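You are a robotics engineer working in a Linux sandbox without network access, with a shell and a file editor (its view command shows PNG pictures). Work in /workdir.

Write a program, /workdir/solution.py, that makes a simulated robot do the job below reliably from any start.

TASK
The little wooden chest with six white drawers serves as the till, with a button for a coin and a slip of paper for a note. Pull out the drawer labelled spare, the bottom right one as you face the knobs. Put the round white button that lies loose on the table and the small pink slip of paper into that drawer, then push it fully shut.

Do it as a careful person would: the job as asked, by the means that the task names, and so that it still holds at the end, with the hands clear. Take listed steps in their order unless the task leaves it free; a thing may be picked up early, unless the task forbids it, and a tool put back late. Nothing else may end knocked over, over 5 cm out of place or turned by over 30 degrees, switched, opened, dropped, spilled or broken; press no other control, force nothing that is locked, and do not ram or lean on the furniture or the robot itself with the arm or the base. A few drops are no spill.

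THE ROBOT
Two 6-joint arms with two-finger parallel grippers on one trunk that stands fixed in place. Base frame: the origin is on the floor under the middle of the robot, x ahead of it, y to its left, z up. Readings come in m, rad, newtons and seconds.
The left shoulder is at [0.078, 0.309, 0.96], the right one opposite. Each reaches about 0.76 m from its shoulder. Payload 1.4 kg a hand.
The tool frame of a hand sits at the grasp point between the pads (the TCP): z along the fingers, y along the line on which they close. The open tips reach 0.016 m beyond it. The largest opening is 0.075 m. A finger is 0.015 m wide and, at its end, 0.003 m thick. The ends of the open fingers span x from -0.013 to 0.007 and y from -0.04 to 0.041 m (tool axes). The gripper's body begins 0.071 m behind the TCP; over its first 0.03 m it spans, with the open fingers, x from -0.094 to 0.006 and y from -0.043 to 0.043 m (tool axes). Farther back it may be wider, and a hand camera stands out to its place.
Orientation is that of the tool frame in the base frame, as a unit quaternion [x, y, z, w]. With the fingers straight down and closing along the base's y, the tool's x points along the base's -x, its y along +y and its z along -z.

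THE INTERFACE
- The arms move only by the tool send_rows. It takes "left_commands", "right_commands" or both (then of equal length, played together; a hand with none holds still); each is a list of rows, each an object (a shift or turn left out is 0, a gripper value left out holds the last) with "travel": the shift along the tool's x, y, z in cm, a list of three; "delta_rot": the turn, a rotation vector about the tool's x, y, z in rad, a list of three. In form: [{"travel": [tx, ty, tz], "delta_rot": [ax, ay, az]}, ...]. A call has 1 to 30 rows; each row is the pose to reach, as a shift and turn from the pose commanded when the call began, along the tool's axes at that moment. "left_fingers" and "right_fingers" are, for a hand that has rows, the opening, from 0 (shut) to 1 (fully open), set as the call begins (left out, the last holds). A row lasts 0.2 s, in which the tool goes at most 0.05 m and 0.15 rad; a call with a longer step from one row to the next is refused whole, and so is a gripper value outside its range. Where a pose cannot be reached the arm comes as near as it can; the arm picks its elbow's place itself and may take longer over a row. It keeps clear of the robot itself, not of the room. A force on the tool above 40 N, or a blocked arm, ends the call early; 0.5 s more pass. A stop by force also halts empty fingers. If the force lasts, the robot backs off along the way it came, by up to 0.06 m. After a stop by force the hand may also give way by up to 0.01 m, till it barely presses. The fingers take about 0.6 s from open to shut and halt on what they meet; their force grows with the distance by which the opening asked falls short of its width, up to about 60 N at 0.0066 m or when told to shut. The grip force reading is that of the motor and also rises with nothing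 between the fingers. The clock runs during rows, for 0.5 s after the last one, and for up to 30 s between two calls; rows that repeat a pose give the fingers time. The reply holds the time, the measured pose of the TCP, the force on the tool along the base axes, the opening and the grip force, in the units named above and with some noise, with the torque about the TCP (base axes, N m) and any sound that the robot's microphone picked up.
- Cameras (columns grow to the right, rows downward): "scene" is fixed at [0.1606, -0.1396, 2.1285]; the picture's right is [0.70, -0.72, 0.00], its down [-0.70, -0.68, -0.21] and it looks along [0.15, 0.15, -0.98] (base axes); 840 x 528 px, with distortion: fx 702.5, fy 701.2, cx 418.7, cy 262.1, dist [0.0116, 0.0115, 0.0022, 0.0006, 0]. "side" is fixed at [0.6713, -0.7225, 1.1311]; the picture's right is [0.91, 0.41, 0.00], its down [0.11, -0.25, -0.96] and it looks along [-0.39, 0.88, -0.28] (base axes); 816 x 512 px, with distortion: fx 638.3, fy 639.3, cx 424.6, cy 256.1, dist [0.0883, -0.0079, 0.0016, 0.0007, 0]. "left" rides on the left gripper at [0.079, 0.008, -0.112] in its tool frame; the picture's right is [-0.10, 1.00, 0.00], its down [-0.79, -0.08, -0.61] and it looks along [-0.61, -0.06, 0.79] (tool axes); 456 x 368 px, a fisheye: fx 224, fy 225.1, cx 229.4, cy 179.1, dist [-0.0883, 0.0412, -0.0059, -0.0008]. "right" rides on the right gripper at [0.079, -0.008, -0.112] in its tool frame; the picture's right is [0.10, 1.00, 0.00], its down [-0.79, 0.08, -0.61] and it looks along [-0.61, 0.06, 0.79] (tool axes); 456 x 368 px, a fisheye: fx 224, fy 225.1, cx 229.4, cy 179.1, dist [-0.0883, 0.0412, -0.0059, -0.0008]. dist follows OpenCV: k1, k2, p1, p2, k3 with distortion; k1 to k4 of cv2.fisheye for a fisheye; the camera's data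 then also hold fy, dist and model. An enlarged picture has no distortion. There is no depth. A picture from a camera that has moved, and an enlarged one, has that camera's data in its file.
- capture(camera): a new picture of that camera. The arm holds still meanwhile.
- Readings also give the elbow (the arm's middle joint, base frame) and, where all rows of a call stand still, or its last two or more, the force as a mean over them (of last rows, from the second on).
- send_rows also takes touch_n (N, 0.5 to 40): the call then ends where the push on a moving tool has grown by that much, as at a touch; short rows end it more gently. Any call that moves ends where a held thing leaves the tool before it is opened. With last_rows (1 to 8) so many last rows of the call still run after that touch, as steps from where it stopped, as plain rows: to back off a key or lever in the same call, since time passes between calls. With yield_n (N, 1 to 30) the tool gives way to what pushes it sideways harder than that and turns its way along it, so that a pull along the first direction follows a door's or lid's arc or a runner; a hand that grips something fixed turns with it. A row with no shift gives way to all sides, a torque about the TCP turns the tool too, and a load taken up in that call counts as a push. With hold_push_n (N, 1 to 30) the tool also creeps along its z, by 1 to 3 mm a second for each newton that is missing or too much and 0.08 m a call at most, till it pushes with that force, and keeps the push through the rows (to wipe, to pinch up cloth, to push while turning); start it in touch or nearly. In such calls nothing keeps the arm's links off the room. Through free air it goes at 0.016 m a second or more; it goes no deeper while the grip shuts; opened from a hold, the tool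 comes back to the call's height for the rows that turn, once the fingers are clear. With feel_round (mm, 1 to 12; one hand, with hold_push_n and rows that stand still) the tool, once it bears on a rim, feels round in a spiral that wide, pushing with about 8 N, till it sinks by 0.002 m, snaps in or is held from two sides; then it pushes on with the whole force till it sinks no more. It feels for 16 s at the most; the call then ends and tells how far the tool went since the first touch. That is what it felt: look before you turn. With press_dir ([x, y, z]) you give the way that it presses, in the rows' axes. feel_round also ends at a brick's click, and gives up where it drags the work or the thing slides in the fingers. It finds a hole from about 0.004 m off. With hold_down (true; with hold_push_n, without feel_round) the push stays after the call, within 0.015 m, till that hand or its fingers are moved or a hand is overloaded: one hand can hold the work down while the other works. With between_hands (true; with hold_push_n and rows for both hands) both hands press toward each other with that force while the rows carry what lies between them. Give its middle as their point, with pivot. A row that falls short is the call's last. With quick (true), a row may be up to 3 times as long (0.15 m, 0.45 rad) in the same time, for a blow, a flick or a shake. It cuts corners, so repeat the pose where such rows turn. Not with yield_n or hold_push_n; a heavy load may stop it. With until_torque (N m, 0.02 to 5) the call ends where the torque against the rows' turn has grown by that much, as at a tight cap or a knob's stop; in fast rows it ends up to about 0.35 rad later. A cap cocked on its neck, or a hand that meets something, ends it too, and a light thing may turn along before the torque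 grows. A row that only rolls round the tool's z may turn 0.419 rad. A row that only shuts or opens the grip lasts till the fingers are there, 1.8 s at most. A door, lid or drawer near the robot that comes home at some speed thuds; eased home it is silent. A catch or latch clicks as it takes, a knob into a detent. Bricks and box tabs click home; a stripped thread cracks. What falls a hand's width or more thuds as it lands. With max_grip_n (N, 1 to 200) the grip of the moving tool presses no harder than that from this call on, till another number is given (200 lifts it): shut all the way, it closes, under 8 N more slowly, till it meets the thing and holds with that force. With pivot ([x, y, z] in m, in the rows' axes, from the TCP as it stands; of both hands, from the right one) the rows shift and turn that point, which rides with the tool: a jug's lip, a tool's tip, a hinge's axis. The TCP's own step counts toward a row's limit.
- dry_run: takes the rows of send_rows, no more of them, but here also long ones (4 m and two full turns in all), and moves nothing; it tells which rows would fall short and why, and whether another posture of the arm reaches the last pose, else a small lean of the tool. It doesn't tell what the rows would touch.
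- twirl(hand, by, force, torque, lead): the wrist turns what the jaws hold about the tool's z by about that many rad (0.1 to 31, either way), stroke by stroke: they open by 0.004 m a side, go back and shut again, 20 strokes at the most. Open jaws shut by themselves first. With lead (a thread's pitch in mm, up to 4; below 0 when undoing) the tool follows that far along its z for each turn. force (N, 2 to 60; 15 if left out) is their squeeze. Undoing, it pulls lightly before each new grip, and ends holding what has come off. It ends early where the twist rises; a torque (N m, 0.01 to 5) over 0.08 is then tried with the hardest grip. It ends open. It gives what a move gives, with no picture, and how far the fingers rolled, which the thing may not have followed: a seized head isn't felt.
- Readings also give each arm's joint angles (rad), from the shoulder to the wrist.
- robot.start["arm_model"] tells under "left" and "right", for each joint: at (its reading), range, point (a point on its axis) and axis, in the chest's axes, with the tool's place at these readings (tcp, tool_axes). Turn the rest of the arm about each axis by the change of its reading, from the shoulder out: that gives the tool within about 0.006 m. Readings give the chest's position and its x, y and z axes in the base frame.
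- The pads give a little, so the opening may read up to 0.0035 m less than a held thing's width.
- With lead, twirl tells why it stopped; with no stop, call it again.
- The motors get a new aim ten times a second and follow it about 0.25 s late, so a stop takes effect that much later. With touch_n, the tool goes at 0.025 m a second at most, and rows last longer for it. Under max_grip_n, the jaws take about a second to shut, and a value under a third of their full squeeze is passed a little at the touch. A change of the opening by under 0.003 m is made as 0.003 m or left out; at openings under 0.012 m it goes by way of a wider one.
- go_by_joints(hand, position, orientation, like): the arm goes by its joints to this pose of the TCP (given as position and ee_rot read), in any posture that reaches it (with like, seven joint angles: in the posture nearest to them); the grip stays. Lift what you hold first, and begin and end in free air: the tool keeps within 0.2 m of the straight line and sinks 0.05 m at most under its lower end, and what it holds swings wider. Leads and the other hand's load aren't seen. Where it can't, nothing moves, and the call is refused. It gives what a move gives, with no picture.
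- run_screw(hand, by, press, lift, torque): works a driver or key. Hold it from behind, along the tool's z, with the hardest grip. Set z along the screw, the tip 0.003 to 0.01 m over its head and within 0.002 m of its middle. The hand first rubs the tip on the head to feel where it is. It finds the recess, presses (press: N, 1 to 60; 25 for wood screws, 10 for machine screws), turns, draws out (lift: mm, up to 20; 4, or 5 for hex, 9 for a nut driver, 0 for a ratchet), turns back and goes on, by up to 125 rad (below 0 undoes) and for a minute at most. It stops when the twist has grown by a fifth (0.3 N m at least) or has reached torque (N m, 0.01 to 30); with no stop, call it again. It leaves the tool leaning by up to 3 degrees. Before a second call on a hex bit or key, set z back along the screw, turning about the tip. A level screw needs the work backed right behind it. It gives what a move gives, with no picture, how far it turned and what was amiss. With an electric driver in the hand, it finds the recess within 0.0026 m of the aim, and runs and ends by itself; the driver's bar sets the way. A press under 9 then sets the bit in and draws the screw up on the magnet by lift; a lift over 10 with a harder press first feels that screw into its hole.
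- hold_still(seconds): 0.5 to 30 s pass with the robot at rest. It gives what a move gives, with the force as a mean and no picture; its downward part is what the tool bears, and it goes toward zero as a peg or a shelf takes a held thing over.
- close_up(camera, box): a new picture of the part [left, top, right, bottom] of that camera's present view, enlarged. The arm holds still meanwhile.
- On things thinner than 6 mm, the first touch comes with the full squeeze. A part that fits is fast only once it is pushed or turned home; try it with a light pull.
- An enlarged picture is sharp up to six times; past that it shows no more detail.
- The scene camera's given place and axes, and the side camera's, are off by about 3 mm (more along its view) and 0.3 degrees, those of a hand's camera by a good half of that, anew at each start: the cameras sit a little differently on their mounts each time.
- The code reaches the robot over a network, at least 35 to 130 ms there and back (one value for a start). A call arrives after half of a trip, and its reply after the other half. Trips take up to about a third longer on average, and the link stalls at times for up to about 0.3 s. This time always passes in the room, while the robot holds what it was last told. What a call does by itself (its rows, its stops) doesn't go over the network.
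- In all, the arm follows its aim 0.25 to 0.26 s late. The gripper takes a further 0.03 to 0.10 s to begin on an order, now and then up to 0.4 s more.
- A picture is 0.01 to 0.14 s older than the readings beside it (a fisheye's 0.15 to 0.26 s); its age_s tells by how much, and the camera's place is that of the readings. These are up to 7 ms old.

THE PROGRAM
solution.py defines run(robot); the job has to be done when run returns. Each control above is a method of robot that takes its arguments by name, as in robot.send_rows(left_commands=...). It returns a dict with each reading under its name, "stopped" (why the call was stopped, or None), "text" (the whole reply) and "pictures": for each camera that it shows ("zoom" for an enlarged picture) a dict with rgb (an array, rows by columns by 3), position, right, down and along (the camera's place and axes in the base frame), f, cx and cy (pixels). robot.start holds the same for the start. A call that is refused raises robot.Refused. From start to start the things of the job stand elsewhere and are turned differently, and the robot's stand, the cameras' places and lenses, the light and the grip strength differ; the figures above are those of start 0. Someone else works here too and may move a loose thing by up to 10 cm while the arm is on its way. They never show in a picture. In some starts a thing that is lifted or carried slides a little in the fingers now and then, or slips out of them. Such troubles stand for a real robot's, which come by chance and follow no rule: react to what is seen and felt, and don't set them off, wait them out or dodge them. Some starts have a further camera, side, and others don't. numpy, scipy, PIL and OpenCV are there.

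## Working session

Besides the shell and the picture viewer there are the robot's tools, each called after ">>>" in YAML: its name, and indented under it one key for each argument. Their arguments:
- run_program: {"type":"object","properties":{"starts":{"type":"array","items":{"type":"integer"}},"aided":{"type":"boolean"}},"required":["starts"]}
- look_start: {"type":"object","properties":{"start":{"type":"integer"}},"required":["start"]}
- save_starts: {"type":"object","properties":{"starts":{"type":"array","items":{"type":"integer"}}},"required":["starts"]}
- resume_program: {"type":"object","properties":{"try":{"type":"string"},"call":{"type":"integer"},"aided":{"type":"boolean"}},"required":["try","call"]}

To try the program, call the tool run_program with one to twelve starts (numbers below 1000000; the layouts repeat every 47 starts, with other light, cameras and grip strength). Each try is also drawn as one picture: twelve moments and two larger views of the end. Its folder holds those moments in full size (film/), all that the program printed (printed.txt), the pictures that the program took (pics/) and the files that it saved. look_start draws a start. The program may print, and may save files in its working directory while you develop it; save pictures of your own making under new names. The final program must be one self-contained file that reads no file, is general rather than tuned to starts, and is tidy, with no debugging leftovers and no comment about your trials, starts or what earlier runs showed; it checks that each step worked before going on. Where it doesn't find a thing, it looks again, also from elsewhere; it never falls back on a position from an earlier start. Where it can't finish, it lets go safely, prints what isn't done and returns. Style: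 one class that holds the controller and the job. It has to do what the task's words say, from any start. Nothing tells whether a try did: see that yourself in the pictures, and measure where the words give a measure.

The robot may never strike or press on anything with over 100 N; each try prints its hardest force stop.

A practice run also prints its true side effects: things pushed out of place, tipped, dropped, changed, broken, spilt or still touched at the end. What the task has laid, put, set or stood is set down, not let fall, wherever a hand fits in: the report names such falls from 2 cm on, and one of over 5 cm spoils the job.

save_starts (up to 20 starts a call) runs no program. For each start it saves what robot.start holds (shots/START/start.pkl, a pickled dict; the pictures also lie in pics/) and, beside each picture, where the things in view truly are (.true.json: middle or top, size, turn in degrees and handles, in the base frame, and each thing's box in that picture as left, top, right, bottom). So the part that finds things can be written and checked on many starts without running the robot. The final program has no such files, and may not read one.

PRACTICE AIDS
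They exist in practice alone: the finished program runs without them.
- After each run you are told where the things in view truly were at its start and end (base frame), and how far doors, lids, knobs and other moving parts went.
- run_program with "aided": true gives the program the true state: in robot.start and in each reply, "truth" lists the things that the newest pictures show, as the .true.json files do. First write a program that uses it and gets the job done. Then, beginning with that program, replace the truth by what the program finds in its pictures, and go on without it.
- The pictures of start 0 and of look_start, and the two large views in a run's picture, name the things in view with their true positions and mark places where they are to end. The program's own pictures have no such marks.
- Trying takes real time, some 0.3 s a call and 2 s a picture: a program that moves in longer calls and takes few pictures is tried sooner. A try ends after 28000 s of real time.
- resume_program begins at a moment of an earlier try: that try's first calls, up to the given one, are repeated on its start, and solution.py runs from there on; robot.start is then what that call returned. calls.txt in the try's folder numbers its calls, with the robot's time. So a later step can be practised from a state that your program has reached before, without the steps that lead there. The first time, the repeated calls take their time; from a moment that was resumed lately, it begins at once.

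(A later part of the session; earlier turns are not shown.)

>>> run_program:
  starts: [2032,2035,2042,2047,2054,2058,2061,2067,2024,2022,2044,2026]

```text
start 2032: the program ran to its end; ended at 300 s after 222 calls; force stops 0; side effects: none; picture: runs/030_start2032/film.png
truly, at the start (base frame, m): spare drawer middle [0.495, 0.065, 0.782], slid to 0.0 (shut 0.0, open 0.095); button middle [0.433, 0.027, 0.762], turned -133.0 degrees; pink offcut of collage paper middle [0.311, 0.071, 0.761], its own corners [[0.312, 0.042, 0.76], [0.337, 0.085, 0.76], [0.311, 0.1, 0.76], [0.286, 0.057, 0.76]], 100% lying open; buds drawer middle [0.348, 0.212, 0.838], slid to 0.0 (shut 0.0, open 0.095); blossoms drawer middle [0.421, 0.138, 0.838], slid to 0.0 (shut 0.0, open 0.095); trim chest middle [0.435, 0.152, 0.819], turned -45.0 degrees; glue sticks drawer middle [0.348, 0.212, 0.782], slid to 0.0 (shut 0.0, open 0.095); cameos drawer middle [0.421, 0.138, 0.782], slid to 0.0 (shut 0.0, open 0.095); buttons drawer middle [0.495, 0.065, 0.838], slid to 0.0 (shut 0.0, open 0.095); pearl-trimmed dress form middle [0.616, 0.35, 0.872], turned -57.0 degrees; peach-rose dress form middle [0.539, 0.396, 0.779], turned -38.0 degrees; white paper rose middle [0.662, 0.053, 0.772], turned -180.0 degrees
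truly, at the end (base frame, m): spare drawer middle [0.495, 0.065, 0.782], slid to 0.0 (shut 0.0, open 0.095); button middle [0.496, 0.066, 0.773], turned -169.0 degrees; pink offcut of collage paper middle [0.512, 0.063, 0.774], its own corners [[0.504, 0.035, 0.773], [0.54, 0.07, 0.771], [0.519, 0.092, 0.773], [0.483, 0.057, 0.775]], 100% lying open; buttons drawer middle [0.495, 0.065, 0.838], slid to 0.0 (shut 0.0, open 0.095); papered torso middle [0.206, 0.553, 0.766], turned -45.0 degrees; blossoms drawer middle [0.421, 0.138, 0.838], slid to 0.0 (shut 0.0, open 0.095); brown offcut of collage paper middle [0.318, 0.58, 0.761], its own corners [[0.299, 0.558, 0.76], [0.346, 0.573, 0.76], [0.338, 0.601, 0.76], [0.29, 0.587, 0.76]], 100% lying open; buds drawer middle [0.348, 0.212, 0.838], slid to 0.0 (shut 0.0, open 0.095); trim chest middle [0.435, 0.152, 0.819], turned -45.0 degrees; white paper rose middle [0.662, 0.053, 0.772], turned -180.0 degrees; cameos drawer middle [0.421, 0.138, 0.782], slid to 0.0 (shut 0.0, open 0.095); white paper rose middle [0.696, 0.019, 0.772], turned -82.0 degrees; white torso middle [0.153, 0.606, 0.766], turned -45.0 degrees; pearl flourish middle [0.266, 0.646, 0.762], turned -45.0 degrees; glue sticks drawer middle [0.348, 0.212, 0.782], slid to 0.0 (shut 0.0, open 0.095); green rose tray middle [0.697, 0.053, 0.767], turned -45.0 degrees
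truly, parts that move: spare drawer slides from 0 (shut) to 95 (open) mm: 0 at the start, 0 to 93.7 on the way, 0 at the end; buds drawer slides from 0 (shut) to 95 (open) mm: 0 at the start, 0 to 0 on the way, 0 at the end; blossoms drawer slides from 0 (shut) to 95 (open) mm: 0 at the start, 0 to 0 on the way, 0 at the end; glue sticks drawer slides from 0 (shut) to 95 (open) mm: 0 at the start, 0 to 0 on the way, 0 at the end; cameos drawer slides from 0 (shut) to 95 (open) mm: 0 at the start, 0 to 0 on the way, 0 at the end; buttons drawer slides from 0 (shut) to 95 (open) mm: 0 at the start, 0 to 0 on the way, 0 at the end
Done: the button and the slip are in the drawer, and it is shut.

start 2035: the program ran to its end; ended at 262 s after 206 calls; force stops 0; side effects: none; picture: runs/030_start2035/film.png
truly, at the start (base frame, m): spare drawer middle [0.495, 0.065, 0.782], slid to 0.0 (shut 0.0, open 0.095); button middle [0.487, -0.045, 0.762], turned -171.0 degrees; pink offcut of collage paper middle [0.311, 0.071, 0.761], its own corners [[0.312, 0.042, 0.76], [0.337, 0.085, 0.76], [0.311, 0.1, 0.76], [0.286, 0.057, 0.76]], 100% lying open; papered torso middle [0.206, 0.553, 0.766], turned -45.0 degrees; brown offcut of collage paper middle [0.318, 0.58, 0.761], its own corners [[0.299, 0.558, 0.76], [0.346, 0.573, 0.76], [0.338, 0.601, 0.76], [0.29, 0.587, 0.76]], 100% lying open; white torso middle [0.153, 0.606, 0.766], turned -45.0 degrees; pearl flourish middle [0.266, 0.646, 0.762], turned -45.0 degrees; buds drawer middle [0.348, 0.212, 0.838], slid to 0.0 (shut 0.0, open 0.095); pearl flourish middle [0.237, 0.675, 0.762], turned -45.0 degrees; blossoms drawer middle [0.421, 0.138, 0.838], slid to 0.0 (shut 0.0, open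 0.095); buttons drawer middle [0.495, 0.065, 0.838], slid to 0.0 (shut 0.0, open 0.095); flourish card middle [0.223, 0.689, 0.76], turned -45.0 degrees; glue sticks drawer middle [0.348, 0.212, 0.782], slid to 0.0 (shut 0.0, open 0.095); rhinestone flourish middle [0.208, 0.704, 0.762], turned -45.0 degrees; bare torso middle [0.1, 0.659, 0.766], turned -45.0 degrees; cameos drawer middle [0.421, 0.138, 0.782], slid to 0.0 (shut 0.0, open 0.095)
truly, at the end (base frame, m): spare drawer middle [0.495, 0.065, 0.782], slid to 0.0 (shut 0.0, open 0.095); button middle [0.496, 0.066, 0.773], turned 150.0 degrees; pink offcut of collage paper middle [0.507, 0.061, 0.774], its own corners [[0.501, 0.033, 0.772], [0.535, 0.07, 0.771], [0.513, 0.09, 0.774], [0.479, 0.053, 0.776]], 100% lying open; buttons drawer middle [0.495, 0.065, 0.838], slid to 0.0 (shut 0.0, open 0.095); papered torso middle [0.206, 0.553, 0.766], turned -45.0 degrees; brown offcut of collage paper middle [0.318, 0.58, 0.761], its own corners [[0.299, 0.558, 0.76], [0.346, 0.573, 0.76], [0.338, 0.601, 0.76], [0.29, 0.587, 0.76]], 100% lying open; blossoms drawer middle [0.421, 0.138, 0.838], slid to 0.0 (shut 0.0, open 0.095); white torso middle [0.153, 0.606, 0.766], turned -45.0 degrees; pearl flourish middle [0.266, 0.646, 0.762], turned -45.0 degrees; white paper rose middle [0.662, 0.053, 0.772], turned -180.0 degrees; trim chest middle [0.435, 0.152, 0.819], turned -45.0 degrees; buds drawer middle [0.348, 0.212, 0.838], slid to 0.0 (shut 0.0, open 0.095); cameos drawer middle [0.421, 0.138, 0.782], slid to 0.0 (shut 0.0, open 0.095); white paper rose middle [0.696, 0.019, 0.772], turned -82.0 degrees; pearl flourish middle [0.237, 0.675, 0.762], turned -45.0 degrees; green rose tray middle [0.697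, 0.053, 0.767], turned -45.0 degrees
truly, parts that move: spare drawer slides from 0 (shut) to 95 (open) mm: 0 at the start, 0 to 95 on the way, 0 at the end; buds drawer slides from 0 (shut) to 95 (open) mm: 0 at the start, 0 to 0 on the way, 0 at the end; blossoms drawer slides from 0 (shut) to 95 (open) mm: 0 at the start, 0 to 0 on the way, 0 at the end; buttons drawer slides from 0 (shut) to 95 (open) mm: 0 at the start, 0 to 0 on the way, 0 at the end; glue sticks drawer slides from 0 (shut) to 95 (open) mm: 0 at the start, 0 to 0 on the way, 0 at the end; cameos drawer slides from 0 (shut) to 95 (open) mm: 0 at the start, 0 to 0 on the way, 0 at the end
Done: the button and the slip are in the drawer, and it is shut.

start 2042: the program ran to its end; ended at 292 s after 213 calls; force stops 0; side effects: none; picture: runs/030_start2042/film.png
truly, at the start (base frame, m): spare drawer middle [0.495, 0.065, 0.782], slid to 0.0 (shut 0.0, open 0.095); button middle [0.583, 0.019, 0.762], turned -64.0 degrees; pink offcut of collage paper middle [0.311, 0.071, 0.761], its own corners [[0.312, 0.042, 0.76], [0.337, 0.085, 0.76], [0.311, 0.1, 0.76], [0.286, 0.057, 0.76]], 100% lying open; buds drawer middle [0.348, 0.212, 0.838], slid to 0.0 (shut 0.0, open 0.095); blossoms drawer middle [0.421, 0.139, 0.838], slid to 0.0 (shut 0.0, open 0.095); glue sticks drawer middle [0.348, 0.212, 0.782], slid to 0.0 (shut 0.0, open 0.095); trim chest middle [0.435, 0.152, 0.819], turned -45.0 degrees; cameos drawer middle [0.421, 0.139, 0.782], slid to 0.0 (shut 0.0, open 0.095); buttons drawer middle [0.495, 0.065, 0.838], slid to 0.0 (shut 0.0, open 0.095); pearl-trimmed dress form middle [0.616, 0.35, 0.872], turned -57.0 degrees; peach-rose dress form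 middle [0.539, 0.396, 0.779], turned -38.0 degrees; kraft paper sheet middle [0.569, 0.415, 0.761], its own corners [[0.253, 0.433, 0.76], [0.599, 0.088, 0.76], [0.896, 0.386, 0.76], [0.551, 0.73, 0.76]], 100% lying open; white paper rose middle [0.662, 0.054, 0.772], turned -180.0 degrees
truly, at the end (base frame, m): spare drawer middle [0.495, 0.065, 0.782], slid to 0.0 (shut 0.0, open 0.095); button middle [0.497, 0.07, 0.773], turned -107.0 degrees; pink offcut of collage paper middle [0.509, 0.066, 0.774], its own corners [[0.503, 0.038, 0.772], [0.536, 0.075, 0.771], [0.514, 0.095, 0.774], [0.481, 0.057, 0.777]], 100% lying open; buttons drawer middle [0.495, 0.065, 0.838], slid to 0.0 (shut 0.0, open 0.095); papered torso middle [0.206, 0.553, 0.766], turned -45.0 degrees; brown offcut of collage paper middle [0.318, 0.58, 0.761], its own corners [[0.298, 0.558, 0.76], [0.346, 0.573, 0.76], [0.337, 0.602, 0.76], [0.29, 0.587, 0.76]], 100% lying open; blossoms drawer middle [0.421, 0.139, 0.838], slid to 0.0 (shut 0.0, open 0.095); buds drawer middle [0.348, 0.212, 0.838], slid to 0.0 (shut 0.0, open 0.095); trim chest middle [0.435, 0.152, 0.819], turned -45.0 degrees; white paper rose middle [0.662, 0.054, 0.772], turned -180.0 degrees; white torso middle [0.153, 0.606, 0.766], turned -45.0 degrees; cameos drawer middle [0.421, 0.139, 0.782], slid to 0.0 (shut 0.0, open 0.095); white paper rose middle [0.696, 0.019, 0.772], turned -82.0 degrees; pearl flourish middle [0.265, 0.647, 0.762], turned -45.0 degrees; green rose tray middle [0.696, 0.053, 0.767], turned -45.0 degrees; pearl flourish middle [0.236, 0.676, 0.762], turned -45.0 degrees
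truly, parts that move: spare drawer slides from 0 (shut) to 95 (open) mm: 0 at the start, 0 to 95 on the way, 0 at the end; buds drawer slides from 0 (shut) to 95 (open) mm: 0 at the start, 0 to 0 on the way, 0 at the end; blossoms drawer slides from 0 (shut) to 95 (open) mm: 0 at the start, 0 to 0 on the way, 0 at the end; glue sticks drawer slides from 0 (shut) to 95 (open) mm: 0 at the start, 0 to 0 on the way, 0 at the end; cameos drawer slides from 0 (shut) to 95 (open) mm: 0 at the start, 0 to 0 on the way, 0 at the end; buttons drawer slides from 0 (shut) to 95 (open) mm: 0 at the start, 0 to 0 on the way, 0 at the end
Done: the button and the slip are in the drawer, and it is shut.

start 2047: the program ran to its end; ended at 246 s after 196 calls; force stops 0; side effects: none; picture: runs/030_start2047/film.png
truly, at the start (base frame, m): spare drawer middle [0.459, 0.03, 0.782], slid to 0.0 (shut 0.0, open 0.095); button middle [0.539, -0.028, 0.762], turned -75.0 degrees; pink offcut of collage paper middle [0.276, 0.035, 0.761], its own corners [[0.276, 0.006, 0.76], [0.301, 0.05, 0.76], [0.275, 0.065, 0.76], [0.25, 0.021, 0.76]], 100% lying open; brown offcut of collage paper middle [0.283, 0.545, 0.761], its own corners [[0.263, 0.523, 0.76], [0.311, 0.538, 0.76], [0.302, 0.566, 0.76], [0.254, 0.552, 0.76]], 100% lying open; papered torso middle [0.171, 0.517, 0.766], turned -45.0 degrees; pearl flourish middle [0.23, 0.611, 0.762], turned -45.0 degrees; buttons drawer middle [0.459, 0.03, 0.838], slid to 0.0 (shut 0.0, open 0.095); white torso middle [0.118, 0.57, 0.766], turned -45.0 degrees; pearl flourish middle [0.201, 0.64, 0.762], turned -45.0 degrees; blossoms drawer middle [0.386, 0.103, 0.838], slid to 0.0 (shut 0.0, open 0.095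); flourish card middle [0.187, 0.654, 0.76], turned -45.0 degrees; buds drawer middle [0.312, 0.177, 0.838], slid to 0.0 (shut 0.0, open 0.095); rhinestone flourish middle [0.172, 0.669, 0.762], turned -45.0 degrees; peach-rose dress form middle [0.503, 0.361, 0.779], turned -38.0 degrees; white lace strip middle [0.233, 0.7, 0.761], its own corners [[0.163, 0.758, 0.76], [0.278, 0.622, 0.76], [0.303, 0.642, 0.76], [0.187, 0.779, 0.761]], 100% lying open; trim chest middle [0.399, 0.117, 0.819], turned -45.0 degrees
truly, at the end (base frame, m): spare drawer middle [0.459, 0.03, 0.782], slid to 0.0 (shut 0.0, open 0.095); button middle [0.462, 0.03, 0.773], turned -84.0 degrees; pink offcut of collage paper middle [0.469, 0.027, 0.774], its own corners [[0.463, -0.001, 0.773], [0.496, 0.036, 0.773], [0.474, 0.056, 0.774], [0.441, 0.019, 0.774]], 100% lying open; buttons drawer middle [0.459, 0.03, 0.838], slid to 0.0 (shut 0.0, open 0.095); brown offcut of collage paper middle [0.283, 0.545, 0.761], its own corners [[0.263, 0.523, 0.76], [0.311, 0.538, 0.76], [0.302, 0.566, 0.76], [0.254, 0.552, 0.76]], 100% lying open; papered torso middle [0.171, 0.517, 0.766], turned -45.0 degrees; blossoms drawer middle [0.386, 0.103, 0.838], slid to 0.0 (shut 0.0, open 0.095); pearl flourish middle [0.23, 0.611, 0.762], turned -45.0 degrees; white torso middle [0.118, 0.57, 0.766], turned -45.0 degrees; trim chest middle [0.399, 0.117, 0.819], turned -45.0 degrees; white paper rose middle [0.627, 0.018, 0.772], turned -180.0 degrees; pearl flourish middle [0.201, 0.64, 0.762], turned -45.0 degrees; cameos drawer middle [0.386, 0.103, 0.782], slid to 0.0 (shut 0.0, open 0.095); white paper rose middle [0.66, -0.016, 0.772], turned -82.0 degrees; flourish card middle [0.187, 0.654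, 0.76], turned -45.0 degrees; buds drawer middle [0.312, 0.177, 0.838], slid to 0.0 (shut 0.0, open 0.095)
truly, parts that move: spare drawer slides from 0 (shut) to 95 (open) mm: 0 at the start, 0 to 95 on the way, 0 at the end; buttons drawer slides from 0 (shut) to 95 (open) mm: 0 at the start, 0 to 0 on the way, 0 at the end; blossoms drawer slides from 0 (shut) to 95 (open) mm: 0 at the start, 0 to 0 on the way, 0 at the end; buds drawer slides from 0 (shut) to 95 (open) mm: 0 at the start, 0 to 0 on the way, 0 at the end; cameos drawer slides from 0 (shut) to 95 (open) mm: 0 at the start, 0 to 0 on the way, 0 at the end; glue sticks drawer slides from 0 (shut) to 95 (open) mm: 0 at the start, 0 to 0 on the way, 0 at the end
Done: the button and the slip are in the drawer, and it is shut.

start 2054: the program ran to its end; ended at 887 s after 786 calls; force stops 0; side effects: none; picture: runs/030_start2054/film.png
truly, at the start (base frame, m): spare drawer middle [0.459, 0.03, 0.782], slid to 0.0 (shut 0.0, open 0.095); button middle [0.544, -0.037, 0.762], turned 176.0 degrees; pink offcut of collage paper middle [0.276, 0.035, 0.761], its own corners [[0.276, 0.006, 0.76], [0.301, 0.05, 0.76], [0.275, 0.065, 0.76], [0.25, 0.021, 0.76]], 100% lying open; buds drawer middle [0.312, 0.177, 0.838], slid to 0.0 (shut 0.0, open 0.095); blossoms drawer middle [0.386, 0.103, 0.838], slid to 0.0 (shut 0.0, open 0.095); trim chest middle [0.399, 0.117, 0.819], turned -45.0 degrees; glue sticks drawer middle [0.312, 0.177, 0.782], slid to 0.0 (shut 0.0, open 0.095); cameos drawer middle [0.386, 0.103, 0.782], slid to 0.0 (shut 0.0, open 0.095); buttons drawer middle [0.459, 0.03, 0.838], slid to 0.0 (shut 0.0, open 0.095); pearl-trimmed dress form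 middle [0.581, 0.315, 0.872], turned -57.0 degrees; peach-rose dress form middle [0.503, 0.361, 0.779], turned -38.0 degrees; kraft paper sheet middle [0.534, 0.379, 0.761], its own corners [[0.218, 0.398, 0.76], [0.564, 0.052, 0.76], [0.861, 0.35, 0.76], [0.516, 0.695, 0.76]], 100% lying open; white paper rose middle [0.627, 0.018, 0.772], turned -180.0 degrees; white paper rose middle [0.661, 0.053, 0.772], turned -126.0 degrees; green rose tray middle [0.661, 0.018, 0.767], turned -45.0 degrees
truly, at the end (base frame, m): spare drawer middle [0.459, 0.03, 0.782], slid to 0.0 (shut 0.0, open 0.095); button middle [0.524, -0.116, 0.771], turned 126.0 degrees; pink offcut of collage paper middle [0.472, 0.033, 0.772], its own corners [[0.465, 0.005, 0.771], [0.5, 0.04, 0.771], [0.478, 0.061, 0.771], [0.444, 0.025, 0.771]], 100% lying open; buttons drawer middle [0.459, 0.029, 0.838], slid to 0.0 (shut 0.0, open 0.095); brown offcut of collage paper middle [0.283, 0.545, 0.761], its own corners [[0.263, 0.523, 0.76], [0.311, 0.538, 0.76], [0.302, 0.566, 0.76], [0.254, 0.552, 0.76]], 100% lying open; papered torso middle [0.171, 0.517, 0.766], turned -45.0 degrees; blossoms drawer middle [0.386, 0.103, 0.838], slid to 0.0 (shut 0.0, open 0.095); pearl flourish middle [0.23, 0.611, 0.762], turned -45.0 degrees; trim chest middle [0.399, 0.117, 0.819], turned -45.0 degrees; white paper rose middle [0.627, 0.018, 0.772], turned -180.0 degrees; cameos drawer middle [0.386, 0.103, 0.782], slid to 0.0 (shut 0.0, open 0.095); white torso middle [0.118, 0.57, 0.766], turned -45.0 degrees; white paper rose middle [0.66, -0.016, 0.772], turned -82.0 degrees; pearl flourish middle [0.201, 0.64, 0.762], turned -45.0 degrees; buds drawer middle [0.312, 0.177, 0.838], slid to 0.0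 (shut 0.0, open 0.095); flourish card middle [0.187, 0.654, 0.76], turned -45.0 degrees
truly, parts that move: spare drawer slides from 0 (shut) to 95 (open) mm: 0 at the start, 0 to 95 on the way, 0 at the end; buds drawer slides from 0 (shut) to 95 (open) mm: 0 at the start, 0 to 0 on the way, 0 at the end; blossoms drawer slides from 0 (shut) to 95 (open) mm: 0 at the start, 0 to 0 on the way, 0 at the end; glue sticks drawer slides from 0 (shut) to 95 (open) mm: 0 at the start, 0 to 0 on the way, 0 at the end; cameos drawer slides from 0 (shut) to 95 (open) mm: 0 at the start, 0 to 0 on the way, 0 at the end; buttons drawer slides from 0 (shut) to 95 (open) mm: 0 at the start, 0 to 0 on the way, 0 at the end
The hand has lost the button; looking for it.
Not done: the button is not in the drawer.

start 2058: the program ran to its end; ended at 301 s after 231 calls; force stops 0; side effects: none; picture: runs/030_start2058/film.png
truly, at the start (base frame, m): spare drawer middle [0.459, 0.03, 0.782], slid to 0.0 (shut 0.0, open 0.095); button middle [0.535, -0.025, 0.762], turned 148.0 degrees; pink offcut of collage paper middle [0.276, 0.035, 0.761], its own corners [[0.276, 0.006, 0.76], [0.301, 0.05, 0.76], [0.275, 0.065, 0.76], [0.25, 0.021, 0.76]], 100% lying open; brown offcut of collage paper middle [0.283, 0.545, 0.761], its own corners [[0.263, 0.523, 0.76], [0.311, 0.538, 0.76], [0.302, 0.566, 0.76], [0.254, 0.552, 0.76]], 100% lying open; papered torso middle [0.171, 0.517, 0.766], turned -45.0 degrees; pearl flourish middle [0.23, 0.611, 0.762], turned -45.0 degrees; white torso middle [0.118, 0.57, 0.766], turned -45.0 degrees; pearl flourish middle [0.201, 0.64, 0.762], turned -45.0 degrees; buttons drawer middle [0.459, 0.03, 0.838],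 slid to 0.0 (shut 0.0, open 0.095); flourish card middle [0.187, 0.654, 0.76], turned -45.0 degrees; buds drawer middle [0.312, 0.177, 0.838], slid to 0.0 (shut 0.0, open 0.095); rhinestone flourish middle [0.172, 0.669, 0.762], turned -45.0 degrees; blossoms drawer middle [0.386, 0.103, 0.838], slid to 0.0 (shut 0.0, open 0.095); peach-rose dress form middle [0.503, 0.361, 0.779], turned -38.0 degrees; white lace strip middle [0.233, 0.7, 0.761], its own corners [[0.163, 0.758, 0.76], [0.278, 0.622, 0.76], [0.303, 0.642, 0.76], [0.187, 0.779, 0.761]], 100% lying open; bare torso middle [0.065, 0.623, 0.766], turned -45.0 degrees
truly, at the end (base frame, m): spare drawer middle [0.46, 0.03, 0.782], slid to -0.0 (shut 0.0, open 0.095); button middle [0.454, 0.026, 0.773], turned 148.0 degrees; pink offcut of collage paper middle [0.473, 0.033, 0.774], its own corners [[0.465, 0.005, 0.773], [0.501, 0.04, 0.771], [0.48, 0.061, 0.773], [0.444, 0.026, 0.776]], 100% lying open; buttons drawer middle [0.46, 0.03, 0.838], slid to 0.0 (shut 0.0, open 0.095); brown offcut of collage paper middle [0.283, 0.545, 0.761], its own corners [[0.263, 0.523, 0.76], [0.311, 0.538, 0.76], [0.302, 0.566, 0.76], [0.254, 0.552, 0.76]], 100% lying open; papered torso middle [0.171, 0.517, 0.766], turned -45.0 degrees; blossoms drawer middle [0.386, 0.104, 0.838], slid to 0.0 (shut 0.0, open 0.095); pearl flourish middle [0.23, 0.611, 0.762], turned -45.0 degrees; white torso middle [0.118, 0.57, 0.766], turned -45.0 degrees; trim chest middle [0.4, 0.117, 0.819], turned -45.0 degrees; white paper rose middle [0.627, 0.018, 0.772], turned -180.0 degrees; pearl flourish middle [0.201, 0.64, 0.762], turned -45.0 degrees; cameos drawer middle [0.386, 0.104, 0.782], slid to 0.0 (shut 0.0, open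 0.095); white paper rose middle [0.66, -0.016, 0.772], turned -82.0 degrees; flourish card middle [0.187, 0.654, 0.76], turned -45.0 degrees; buds drawer middle [0.312, 0.177, 0.838], slid to 0.0 (shut 0.0, open 0.095)
truly, parts that move: spare drawer slides from 0 (shut) to 95 (open) mm: 0 at the start, 0 to 94.5 on the way, -0 at the end; buttons drawer slides from 0 (shut) to 95 (open) mm: 0 at the start, 0 to 0 on the way, 0 at the end; buds drawer slides from 0 (shut) to 95 (open) mm: 0 at the start, 0 to 0 on the way, 0 at the end; blossoms drawer slides from 0 (shut) to 95 (open) mm: 0 at the start, 0 to 0 on the way, 0 at the end; cameos drawer slides from 0 (shut) to 95 (open) mm: 0 at the start, 0 to 0 on the way, 0 at the end; glue sticks drawer slides from 0 (shut) to 95 (open) mm: 0 at the start, 0 to 0 on the way, 0 at the end
The hand has lost the button; looking for it.
Done: the button and the slip are in the drawer, and it is shut.

start 2061: the program ran to its end; ended at 273 s after 214 calls; force stops 0; side effects: none; picture: runs/030_start2061/film.png
truly, at the start (base frame, m): spare drawer middle [0.459, 0.03, 0.782], slid to 0.0 (shut 0.0, open 0.095); button middle [0.428, -0.047, 0.762], turned -112.0 degrees; pink offcut of collage paper middle [0.276, 0.035, 0.761], its own corners [[0.276, 0.006, 0.76], [0.301, 0.05, 0.76], [0.275, 0.065, 0.76], [0.25, 0.021, 0.76]], 100% lying open; buds drawer middle [0.312, 0.177, 0.838], slid to 0.0 (shut 0.0, open 0.095); blossoms drawer middle [0.386, 0.103, 0.838], slid to 0.0 (shut 0.0, open 0.095); trim chest middle [0.399, 0.117, 0.819], turned -45.0 degrees; glue sticks drawer middle [0.312, 0.177, 0.782], slid to 0.0 (shut 0.0, open 0.095); cameos drawer middle [0.386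, 0.103, 0.782], slid to 0.0 (shut 0.0, open 0.095); buttons drawer middle [0.459, 0.03, 0.838], slid to 0.0 (shut 0.0, open 0.095); pearl-trimmed dress form middle [0.581, 0.315, 0.872], turned -57.0 degrees; peach-rose dress form middle [0.503, 0.361, 0.779], turned -38.0 degrees; kraft paper sheet middle [0.534, 0.379, 0.761], its own corners [[0.218, 0.398, 0.76], [0.564, 0.052, 0.76], [0.861, 0.35, 0.76], [0.516, 0.695, 0.76]], 100% lying open; white paper rose middle [0.627, 0.018, 0.772], turned -180.0 degrees; white paper rose middle [0.661, 0.053, 0.772], turned -126.0 degrees; green rose tray middle [0.661, 0.018, 0.767], turned -45.0 degrees
truly, at the end (base frame, m): spare drawer middle [0.46, 0.03, 0.782], slid to 0.0 (shut 0.0, open 0.095); button middle [0.461, 0.031, 0.773], turned -159.0 degrees; pink offcut of collage paper middle [0.475, 0.036, 0.774], its own corners [[0.468, 0.007, 0.774], [0.503, 0.043, 0.771], [0.482, 0.064, 0.773], [0.447, 0.028, 0.776]], 100% lying open; buttons drawer middle [0.46, 0.03, 0.838], slid to 0.0 (shut 0.0, open 0.095); brown offcut of collage paper middle [0.283, 0.545, 0.761], its own corners [[0.263, 0.523, 0.76], [0.311, 0.538, 0.76], [0.302, 0.566, 0.76], [0.254, 0.552, 0.76]], 100% lying open; papered torso middle [0.171, 0.517, 0.766], turned -45.0 degrees; blossoms drawer middle [0.386, 0.103, 0.838], slid to 0.0 (shut 0.0, open 0.095); pearl flourish middle [0.23, 0.611, 0.762], turned -45.0 degrees; white paper rose middle [0.627, 0.018, 0.772], turned -180.0 degrees; trim chest middle [0.4, 0.117, 0.819], turned -45.0 degrees; cameos drawer middle [0.386, 0.103, 0.782], slid to 0.0 (shut 0.0, open 0.095); white paper rose middle [0.66, -0.016, 0.772], turned -82.0 degrees; white torso middle [0.118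, 0.57, 0.766], turned -45.0 degrees; pearl flourish middle [0.201, 0.64, 0.762], turned -45.0 degrees; buds drawer middle [0.312, 0.177, 0.838], slid to 0.0 (shut 0.0, open 0.095); green rose tray middle [0.661, 0.018, 0.767], turned -45.0 degrees
truly, parts that move: spare drawer slides from 0 (shut) to 95 (open) mm: 0 at the start, 0 to 91.9 on the way, 0 at the end; buds drawer slides from 0 (shut) to 95 (open) mm: 0 at the start, 0 to 0 on the way, 0 at the end; blossoms drawer slides from 0 (shut) to 95 (open) mm: 0 at the start, 0 to 0 on the way, 0 at the end; glue sticks drawer slides from 0 (shut) to 95 (open) mm: 0 at the start, 0 to 0 on the way, 0 at the end; cameos drawer slides from 0 (shut) to 95 (open) mm: 0 at the start, 0 to 0 on the way, 0 at the end; buttons drawer slides from 0 (shut) to 95 (open) mm: 0 at the start, 0 to 0 on the way, 0 at the end
Done: the button and the slip are in the drawer, and it is shut.

start 2067: the program ran to its end; ended at 263 s after 197 calls; force stops 0; side effects: none; picture: runs/030_start2067/film.png
truly, at the start (base frame, m): spare drawer middle [0.425, 0.064, 0.782], slid to 0.0 (shut 0.0, open 0.095); button middle [0.534, -0.002, 0.762], turned 154.0 degrees; pink offcut of collage paper middle [0.24, 0.071, 0.761], its own corners [[0.241, 0.042, 0.76], [0.266, 0.085, 0.76], [0.24, 0.1, 0.76], [0.215, 0.057, 0.76]], 100% lying open; brown offcut of collage paper middle [0.247, 0.58, 0.761], its own corners [[0.228, 0.558, 0.76], [0.276, 0.573, 0.76], [0.267, 0.601, 0.76], [0.219, 0.587, 0.76]], 100% lying open; papered torso middle [0.136, 0.553, 0.766], turned -45.0 degrees; buds drawer middle [0.278, 0.211, 0.838], slid to 0.0 (shut 0.0, open 0.095); pearl flourish middle [0.195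, 0.646, 0.762], turned -45.0 degrees; peach-rose dress form middle [0.468, 0.396, 0.779], turned -38.0 degrees; white torso middle [0.082, 0.606, 0.766], turned -45.0 degrees; pearl-trimmed dress form middle [0.546, 0.35, 0.872], turned -57.0 degrees; glue sticks drawer middle [0.278, 0.211, 0.782], slid to 0.0 (shut 0.0, open 0.095); pearl flourish middle [0.166, 0.675, 0.762], turned -45.0 degrees; kraft paper sheet middle [0.499, 0.414, 0.761], its own corners [[0.183, 0.433, 0.76], [0.528, 0.087, 0.76], [0.826, 0.385, 0.76], [0.481, 0.73, 0.76]], 100% lying open; flourish card middle [0.152, 0.689, 0.76], turned -45.0 degrees; rhinestone flourish middle [0.137, 0.704, 0.762], turned -45.0 degrees; white lace strip middle [0.198, 0.736, 0.761], its own corners [[0.128, 0.794, 0.76], [0.243, 0.657, 0.76], [0.267, 0.677, 0.76], [0.152, 0.814, 0.761]], 100% lying open
truly, at the end (base frame, m): spare drawer middle [0.425, 0.064, 0.782], slid to -0.0 (shut 0.0, open 0.095); button middle [0.422, 0.063, 0.773], turned 154.0 degrees; pink offcut of collage paper middle [0.438, 0.065, 0.774], its own corners [[0.431, 0.037, 0.774], [0.466, 0.072, 0.771], [0.445, 0.094, 0.773], [0.41, 0.058, 0.776]], 100% lying open; buttons drawer middle [0.425, 0.064, 0.838], slid to 0.0 (shut 0.0, open 0.095); brown offcut of collage paper middle [0.247, 0.58, 0.761], its own corners [[0.228, 0.558, 0.76], [0.276, 0.573, 0.76], [0.267, 0.601, 0.76], [0.219, 0.587, 0.76]], 100% lying open; papered torso middle [0.136, 0.553, 0.766], turned -45.0 degrees; blossoms drawer middle [0.352, 0.138, 0.838], slid to 0.0 (shut 0.0, open 0.095); buds drawer middle [0.278, 0.212, 0.838], slid to 0.0 (shut 0.0, open 0.095); trim chest middle [0.365, 0.151, 0.819], turned -45.0 degrees; white paper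 rose middle [0.592, 0.053, 0.772], turned -180.0 degrees; pearl flourish middle [0.195, 0.646, 0.762], turned -45.0 degrees; cameos drawer middle [0.352, 0.138, 0.782], slid to 0.0 (shut 0.0, open 0.095); white paper rose middle [0.625, 0.019, 0.772], turned -82.0 degrees; peach-rose dress form middle [0.468, 0.396, 0.779], turned -38.0 degrees; white torso middle [0.082, 0.606, 0.766], turned -45.0 degrees; green rose tray middle [0.626, 0.053, 0.767], turned -45.0 degrees
truly, parts that move: spare drawer slides from 0 (shut) to 95 (open) mm: 0 at the start, 0 to 95 on the way, -0 at the end; buds drawer slides from 0 (shut) to 95 (open) mm: 0 at the start, 0 to 0 on the way, 0 at the end; glue sticks drawer slides from 0 (shut) to 95 (open) mm: 0 at the start, 0 to 0 on the way, 0 at the end; buttons drawer slides from 0 (shut) to 95 (open) mm: 0 at the start, 0 to 0 on the way, 0 at the end; blossoms drawer slides from 0 (shut) to 95 (open) mm: 0 at the start, 0 to 0 on the way, 0 at the end; cameos drawer slides from 0 (shut) to 95 (open) mm: 0 at the start, 0 to 0 on the way, 0 at the end
Done: the button and the slip are in the drawer, and it is shut.

start 2024: the program ran to its end; ended at 268 s after 205 calls; force stops 0; side effects: none; picture: runs/030_start2024/film.png
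truly, at the start (base frame, m): spare drawer middle [0.459, 0.03, 0.782], slid to 0.0 (shut 0.0, open 0.095); button middle [0.317, -0.1, 0.762], turned 160.0 degrees; inside of the spare drawer top [0.461, 0.031, 0.77], turned -45.0 degrees; pink offcut of collage paper middle [0.276, 0.035, 0.761], its own corners [[0.276, 0.006, 0.76], [0.301, 0.05, 0.76], [0.275, 0.065, 0.76], [0.25, 0.021, 0.76]], 100% lying open; brown offcut of collage paper middle [0.283, 0.545, 0.761], its own corners [[0.263, 0.523, 0.76], [0.311, 0.538, 0.76], [0.302, 0.566, 0.76], [0.254, 0.552, 0.76]], 100% lying open; papered torso middle [0.171, 0.517, 0.766], turned -45.0 degrees; buds drawer middle [0.312, 0.177, 0.838], slid to 0.0 (shut 0.0, open 0.095); pearl flourish middle [0.23, 0.611, 0.762], turned -45.0 degrees; white torso middle [0.118, 0.57, 0.766], turned -45.0 degrees; buttons drawer middle [0.459, 0.03, 0.838], slid to 0.0 (shut 0.0, open 0.095); pearl flourish middle [0.201, 0.64, 0.762], turned -45.0 degrees; peach-rose dress form middle [0.503, 0.361, 0.779], turned -38.0 degrees; glue sticks drawer middle [0.312, 0.177, 0.782], slid to 0.0 (shut 0.0, open 0.095); blossoms drawer middle [0.386, 0.103, 0.838], slid to 0.0 (shut 0.0, open 0.095); flourish card middle [0.187, 0.654, 0.76], turned -45.0 degrees; pearl-trimmed dress form middle [0.581, 0.315, 0.872], turned -57.0 degrees
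truly, at the end (base frame, m): spare drawer middle [0.459, 0.03, 0.782], slid to 0.0 (shut 0.0, open 0.095); button middle [0.459, 0.03, 0.773], turned 130.0 degrees; pink offcut of collage paper middle [0.473, 0.028, 0.774], its own corners [[0.466, 0.0, 0.773], [0.501, 0.035, 0.771], [0.479, 0.056, 0.774], [0.444, 0.021, 0.776]], 100% lying open; buttons drawer middle [0.459, 0.03, 0.838], slid to 0.0 (shut 0.0, open 0.095); brown offcut of collage paper middle [0.283, 0.545, 0.761], its own corners [[0.263, 0.523, 0.76], [0.311, 0.538, 0.76], [0.302, 0.566, 0.76], [0.254, 0.552, 0.76]], 100% lying open; papered torso middle [0.171, 0.517, 0.766], turned -45.0 degrees; blossoms drawer middle [0.386, 0.103, 0.838], slid to 0.0 (shut 0.0, open 0.095); buds drawer middle [0.312, 0.177, 0.838], slid to 0.0 (shut 0.0, open 0.095); pearl flourish middle [0.23, 0.611, 0.762], turned -45.0 degrees; trim chest middle [0.399, 0.117, 0.819], turned -45.0 degrees; white paper rose middle [0.627, 0.018, 0.772], turned -180.0 degrees; cameos drawer middle [0.386, 0.103, 0.782], slid to 0.0 (shut 0.0, open 0.095); white paper rose middle [0.66, -0.016, 0.772], turned -82.0 degrees; white torso middle [0.118, 0.57, 0.766], turned -45.0 degrees; pearl flourish middle [0.201, 0.64, 0.762], turned -45.0 degrees; peach-rose dress form middle [0.503, 0.361, 0.779], turned -38.0 degrees
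truly, parts that move: spare drawer slides from 0 (shut) to 95 (open) mm: 0 at the start, 0 to 95 on the way, 0 at the end; buds drawer slides from 0 (shut) to 95 (open) mm: 0 at the start, 0 to 0 on the way, 0 at the end; buttons drawer slides from 0 (shut) to 95 (open) mm: 0 at the start, 0 to 0 on the way, 0 at the end; glue sticks drawer slides from 0 (shut) to 95 (open) mm: 0 at the start, 0 to 0 on the way, 0 at the end; blossoms drawer slides from 0 (shut) to 95 (open) mm: 0 at the start, 0 to 0 on the way, 0 at the end; cameos drawer slides from 0 (shut) to 95 (open) mm: 0 at the start, 0 to 0 on the way, 0 at the end
Done: the button and the slip are in the drawer, and it is shut.

start 2022: the program ran to its end; ended at 287 s after 217 calls; force stops 0; side effects: none; picture: runs/030_start2022/film.png
truly, at the start (base frame, m): spare drawer middle [0.459, 0.1, 0.782], slid to 0.0 (shut 0.0, open 0.095); button middle [0.436, -0.005, 0.762], turned 5.0 degrees; pink offcut of collage paper middle [0.276, 0.106, 0.761], its own corners [[0.276, 0.077, 0.76], [0.301, 0.12, 0.76], [0.275, 0.135, 0.76], [0.25, 0.092, 0.76]], 100% lying open; buds drawer middle [0.312, 0.247, 0.838], slid to 0.0 (shut 0.0, open 0.095); blossoms drawer middle [0.386, 0.174, 0.838], slid to 0.0 (shut 0.0, open 0.095); trim chest middle [0.4, 0.187, 0.819], turned -45.0 degrees; glue sticks drawer middle [0.312, 0.247, 0.782], slid to 0.0 (shut 0.0, open 0.095); cameos drawer middle [0.386, 0.174, 0.782], slid to 0.0 (shut 0.0, open 0.095); buttons drawer middle [0.459, 0.1, 0.838], slid to 0.0 (shut 0.0, open 0.095); pearl-trimmed dress form middle [0.581, 0.385, 0.872], turned -57.0 degrees; white paper rose middle [0.627, 0.089, 0.772], turned -180.0 degrees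; peach-rose dress form middle [0.504, 0.431, 0.779], turned -38.0 degrees; white paper rose middle [0.661, 0.123, 0.772], turned -126.0 degrees; green rose tray middle [0.661, 0.088, 0.767], turned -45.0 degrees; kraft paper sheet middle [0.534, 0.45, 0.761], its own corners [[0.218, 0.468, 0.76], [0.564, 0.123, 0.76], [0.861, 0.421, 0.76], [0.516, 0.766, 0.76]], 100% lying open; white paper rose middle [0.66, 0.054, 0.772], turned -82.0 degrees
truly, at the end (base frame, m): spare drawer middle [0.46, 0.1, 0.782], slid to 0.0 (shut 0.0, open 0.095); button middle [0.461, 0.1, 0.773], turned 46.0 degrees; pink offcut of collage paper middle [0.479, 0.1, 0.774], its own corners [[0.471, 0.072, 0.773], [0.507, 0.106, 0.771], [0.486, 0.128, 0.773], [0.45, 0.093, 0.775]], 100% lying open; buttons drawer middle [0.46, 0.1, 0.838], slid to 0.0 (shut 0.0, open 0.095); buds drawer middle [0.312, 0.247, 0.838], slid to 0.0 (shut 0.0, open 0.095); blossoms drawer middle [0.386, 0.174, 0.838], slid to 0.0 (shut 0.0, open 0.095); papered torso middle [0.171, 0.588, 0.766], turned -45.0 degrees; brown offcut of collage paper middle [0.283, 0.615, 0.761], its own corners [[0.263, 0.594, 0.76], [0.311, 0.608, 0.76], [0.302, 0.637, 0.76], [0.255, 0.622, 0.76]], 100% lying open; glue sticks drawer middle [0.312, 0.247, 0.782], slid to 0.0 (shut 0.0, open 0.095); trim chest middle [0.4, 0.187, 0.819], turned -45.0 degrees; white paper rose middle [0.627, 0.089, 0.772], turned -180.0 degrees; cameos drawer middle [0.386, 0.174, 0.782], slid to 0.0 (shut 0.0, open 0.095); white paper rose middle [0.66, 0.054, 0.772], turned -82.0 degrees; peach-rose dress form middle [0.504, 0.431, 0.779], turned -38.0 degrees; green rose tray middle [0.661, 0.088, 0.767], turned -45.0 degrees; pearl flourish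 middle [0.23, 0.682, 0.762], turned -45.0 degrees
truly, parts that move: spare drawer slides from 0 (shut) to 95 (open) mm: 0 at the start, 0 to 94 on the way, 0 at the end; buds drawer slides from 0 (shut) to 95 (open) mm: 0 at the start, 0 to 0 on the way, 0 at the end; blossoms drawer slides from 0 (shut) to 95 (open) mm: 0 at the start, 0 to 0 on the way, 0 at the end; glue sticks drawer slides from 0 (shut) to 95 (open) mm: 0 at the start, 0 to 0 on the way, 0 at the end; cameos drawer slides from 0 (shut) to 95 (open) mm: 0 at the start, 0 to 0 on the way, 0 at the end; buttons drawer slides from 0 (shut) to 95 (open) mm: 0 at the start, 0 to 0 on the way, 0 at the end
Done: the button and the slip are in the drawer, and it is shut.

start 2044: the program ran to its end; ended at 675 s after 576 calls; force stops 0; side effects: none; picture: runs/030_start2044/film.png
truly, at the start (base frame, m): spare drawer middle [0.459, 0.03, 0.782], slid to 0.0 (shut 0.0, open 0.095); button middle [0.448, -0.093, 0.762], turned -169.0 degrees; pink offcut of collage paper middle [0.276, 0.035, 0.761], its own corners [[0.276, 0.006, 0.76], [0.301, 0.05, 0.76], [0.275, 0.065, 0.76], [0.25, 0.021, 0.76]], 100% lying open; buds drawer middle [0.312, 0.177, 0.838], slid to 0.0 (shut 0.0, open 0.095); blossoms drawer middle [0.386, 0.103, 0.838], slid to 0.0 (shut 0.0, open 0.095); trim chest middle [0.399, 0.117, 0.819], turned -45.0 degrees; glue sticks drawer middle [0.312, 0.177, 0.782], slid to 0.0 (shut 0.0, open 0.095); cameos drawer middle [0.386, 0.103, 0.782], slid to 0.0 (shut 0.0, open 0.095); buttons drawer middle [0.459, 0.03, 0.838], slid to 0.0 (shut 0.0, open 0.095); pearl-trimmed dress form middle [0.581, 0.315, 0.872], turned -57.0 degrees; peach-rose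 dress form middle [0.503, 0.361, 0.779], turned -38.0 degrees; white paper rose middle [0.627, 0.018, 0.772], turned -180.0 degrees; kraft paper sheet middle [0.534, 0.379, 0.761], its own corners [[0.218, 0.398, 0.76], [0.564, 0.052, 0.76], [0.861, 0.35, 0.76], [0.516, 0.695, 0.76]], 100% lying open; white paper rose middle [0.661, 0.053, 0.772], turned -126.0 degrees; green rose tray middle [0.661, 0.018, 0.767], turned -45.0 degrees; white paper rose middle [0.66, -0.016, 0.772], turned -82.0 degrees
truly, at the end (base frame, m): spare drawer middle [0.46, 0.03, 0.782], slid to 0.0 (shut 0.0, open 0.095); button middle [0.883, -0.247, 0.771], turned 166.0 degrees; pink offcut of collage paper middle [0.477, 0.033, 0.771], its own corners [[0.47, 0.004, 0.771], [0.505, 0.04, 0.771], [0.484, 0.061, 0.771], [0.449, 0.026, 0.771]], 100% lying open; buttons drawer middle [0.46, 0.03, 0.838], slid to 0.0001 (shut 0.0, open 0.095); brown offcut of collage paper middle [0.283, 0.545, 0.761], its own corners [[0.263, 0.523, 0.76], [0.311, 0.538, 0.76], [0.302, 0.566, 0.76], [0.254, 0.552, 0.76]], 100% lying open; papered torso middle [0.171, 0.517, 0.766], turned -45.0 degrees; blossoms drawer middle [0.386, 0.103, 0.838], slid to 0.0 (shut 0.0, open 0.095); pearl flourish middle [0.23, 0.611, 0.762], turned -45.0 degrees; white paper rose middle [0.627, 0.018, 0.772], turned -180.0 degrees; white torso middle [0.118, 0.57, 0.766], turned -45.0 degrees; trim chest middle [0.4, 0.117, 0.819], turned -45.0 degrees; white paper rose middle [0.66, -0.016, 0.772], turned -82.0 degrees; cameos drawer middle [0.386, 0.103, 0.782], slid to 0.0 (shut 0.0, open 0.095); pearl flourish middle [0.201, 0.64, 0.762], turned -45.0 degrees; flourish card middle [0.187, 0.654, 0.76], turned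 -45.0 degrees; buds drawer middle [0.312, 0.177, 0.838], slid to 0.0 (shut 0.0, open 0.095)
truly, parts that move: spare drawer slides from 0 (shut) to 95 (open) mm: 0 at the start, 0 to 95 on the way, 0 at the end; buds drawer slides from 0 (shut) to 95 (open) mm: 0 at the start, 0 to 0 on the way, 0 at the end; blossoms drawer slides from 0 (shut) to 95 (open) mm: 0 at the start, 0 to 0 on the way, 0 at the end; glue sticks drawer slides from 0 (shut) to 95 (open) mm: 0 at the start, 0 to 0 on the way, 0 at the end; cameos drawer slides from 0 (shut) to 95 (open) mm: 0 at the start, 0 to 0 on the way, 0 at the end; buttons drawer slides from 0 (shut) to 95 (open) mm: 0 at the start, 0 to 0.1 on the way, 0.1 at the end
The hand has lost the button; looking for it.
Not done: the button is not in the drawer.

start 2026: the program ran to its end; ended at 264 s after 202 calls; force stops 0; side effects: none; picture: runs/030_start2026/film.png
truly, at the start (base frame, m): spare drawer middle [0.459, 0.03, 0.782], slid to 0.0 (shut 0.0, open 0.095); button middle [0.357, -0.109, 0.762], turned 58.0 degrees; pink offcut of collage paper middle [0.276, 0.035, 0.761], its own corners [[0.276, 0.006, 0.76], [0.301, 0.05, 0.76], [0.275, 0.065, 0.76], [0.25, 0.021, 0.76]], 100% lying open; buds drawer middle [0.312, 0.177, 0.838], slid to 0.0 (shut 0.0, open 0.095); blossoms drawer middle [0.386, 0.103, 0.838], slid to 0.0 (shut 0.0, open 0.095); trim chest middle [0.399, 0.117, 0.819], turned -45.0 degrees; glue sticks drawer middle [0.312, 0.177, 0.782], slid to 0.0 (shut 0.0, open 0.095); cameos drawer middle [0.386, 0.103, 0.782], slid to 0.0 (shut 0.0, open 0.095); buttons drawer middle [0.459, 0.03, 0.838], slid to 0.0 (shut 0.0, open 0.095); pearl-trimmed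 dress form middle [0.581, 0.315, 0.872], turned -57.0 degrees; peach-rose dress form middle [0.503, 0.361, 0.779], turned -38.0 degrees; white paper rose middle [0.627, 0.018, 0.772], turned -180.0 degrees
truly, at the end (base frame, m): spare drawer middle [0.46, 0.03, 0.782], slid to 0.0 (shut 0.0, open 0.095); button middle [0.461, 0.032, 0.773], turned 19.0 degrees; pink offcut of collage paper middle [0.471, 0.033, 0.774], its own corners [[0.466, 0.004, 0.774], [0.499, 0.041, 0.772], [0.477, 0.061, 0.773], [0.443, 0.024, 0.775]], 100% lying open; buttons drawer middle [0.46, 0.03, 0.838], slid to 0.0 (shut 0.0, open 0.095); brown offcut of collage paper middle [0.283, 0.545, 0.761], its own corners [[0.263, 0.523, 0.76], [0.311, 0.538, 0.76], [0.302, 0.566, 0.76], [0.254, 0.552, 0.76]], 100% lying open; papered torso middle [0.171, 0.517, 0.766], turned -45.0 degrees; blossoms drawer middle [0.386, 0.103, 0.838], slid to 0.0 (shut 0.0, open 0.095); pearl flourish middle [0.23, 0.611, 0.762], turned -45.0 degrees; trim chest middle [0.4, 0.117, 0.819], turned -45.0 degrees; white paper rose middle [0.627, 0.018, 0.772], turned -180.0 degrees; cameos drawer middle [0.386, 0.103, 0.782], slid to 0.0 (shut 0.0, open 0.095); white paper rose middle [0.66, -0.016, 0.772], turned -82.0 degrees; white torso middle [0.118, 0.57, 0.766], turned -45.0 degrees; pearl flourish middle [0.201, 0.64, 0.762], turned -45.0 degrees; buds drawer middle [0.312, 0.177, 0.838], slid to 0.0 (shut 0.0, open 0.095); green rose tray middle [0.661, 0.018, 0.767], turned -45.0 degrees
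truly, parts that move: spare drawer slides from 0 (shut) to 95 (open) mm: 0 at the start, 0 to 95 on the way, 0 at the end; buds drawer slides from 0 (shut) to 95 (open) mm: 0 at the start, 0 to 0 on the way, 0 at the end; blossoms drawer slides from 0 (shut) to 95 (open) mm: 0 at the start, 0 to 0 on the way, 0 at the end; glue sticks drawer slides from 0 (shut) to 95 (open) mm: 0 at the start, 0 to 0 on the way, 0 at the end; cameos drawer slides from 0 (shut) to 95 (open) mm: 0 at the start, 0 to 0 on the way, 0 at the end; buttons drawer slides from 0 (shut) to 95 (open) mm: 0 at the start, 0 to 0 on the way, 0 at the end
Done: the button and the slip are in the drawer, and it is shut.
```

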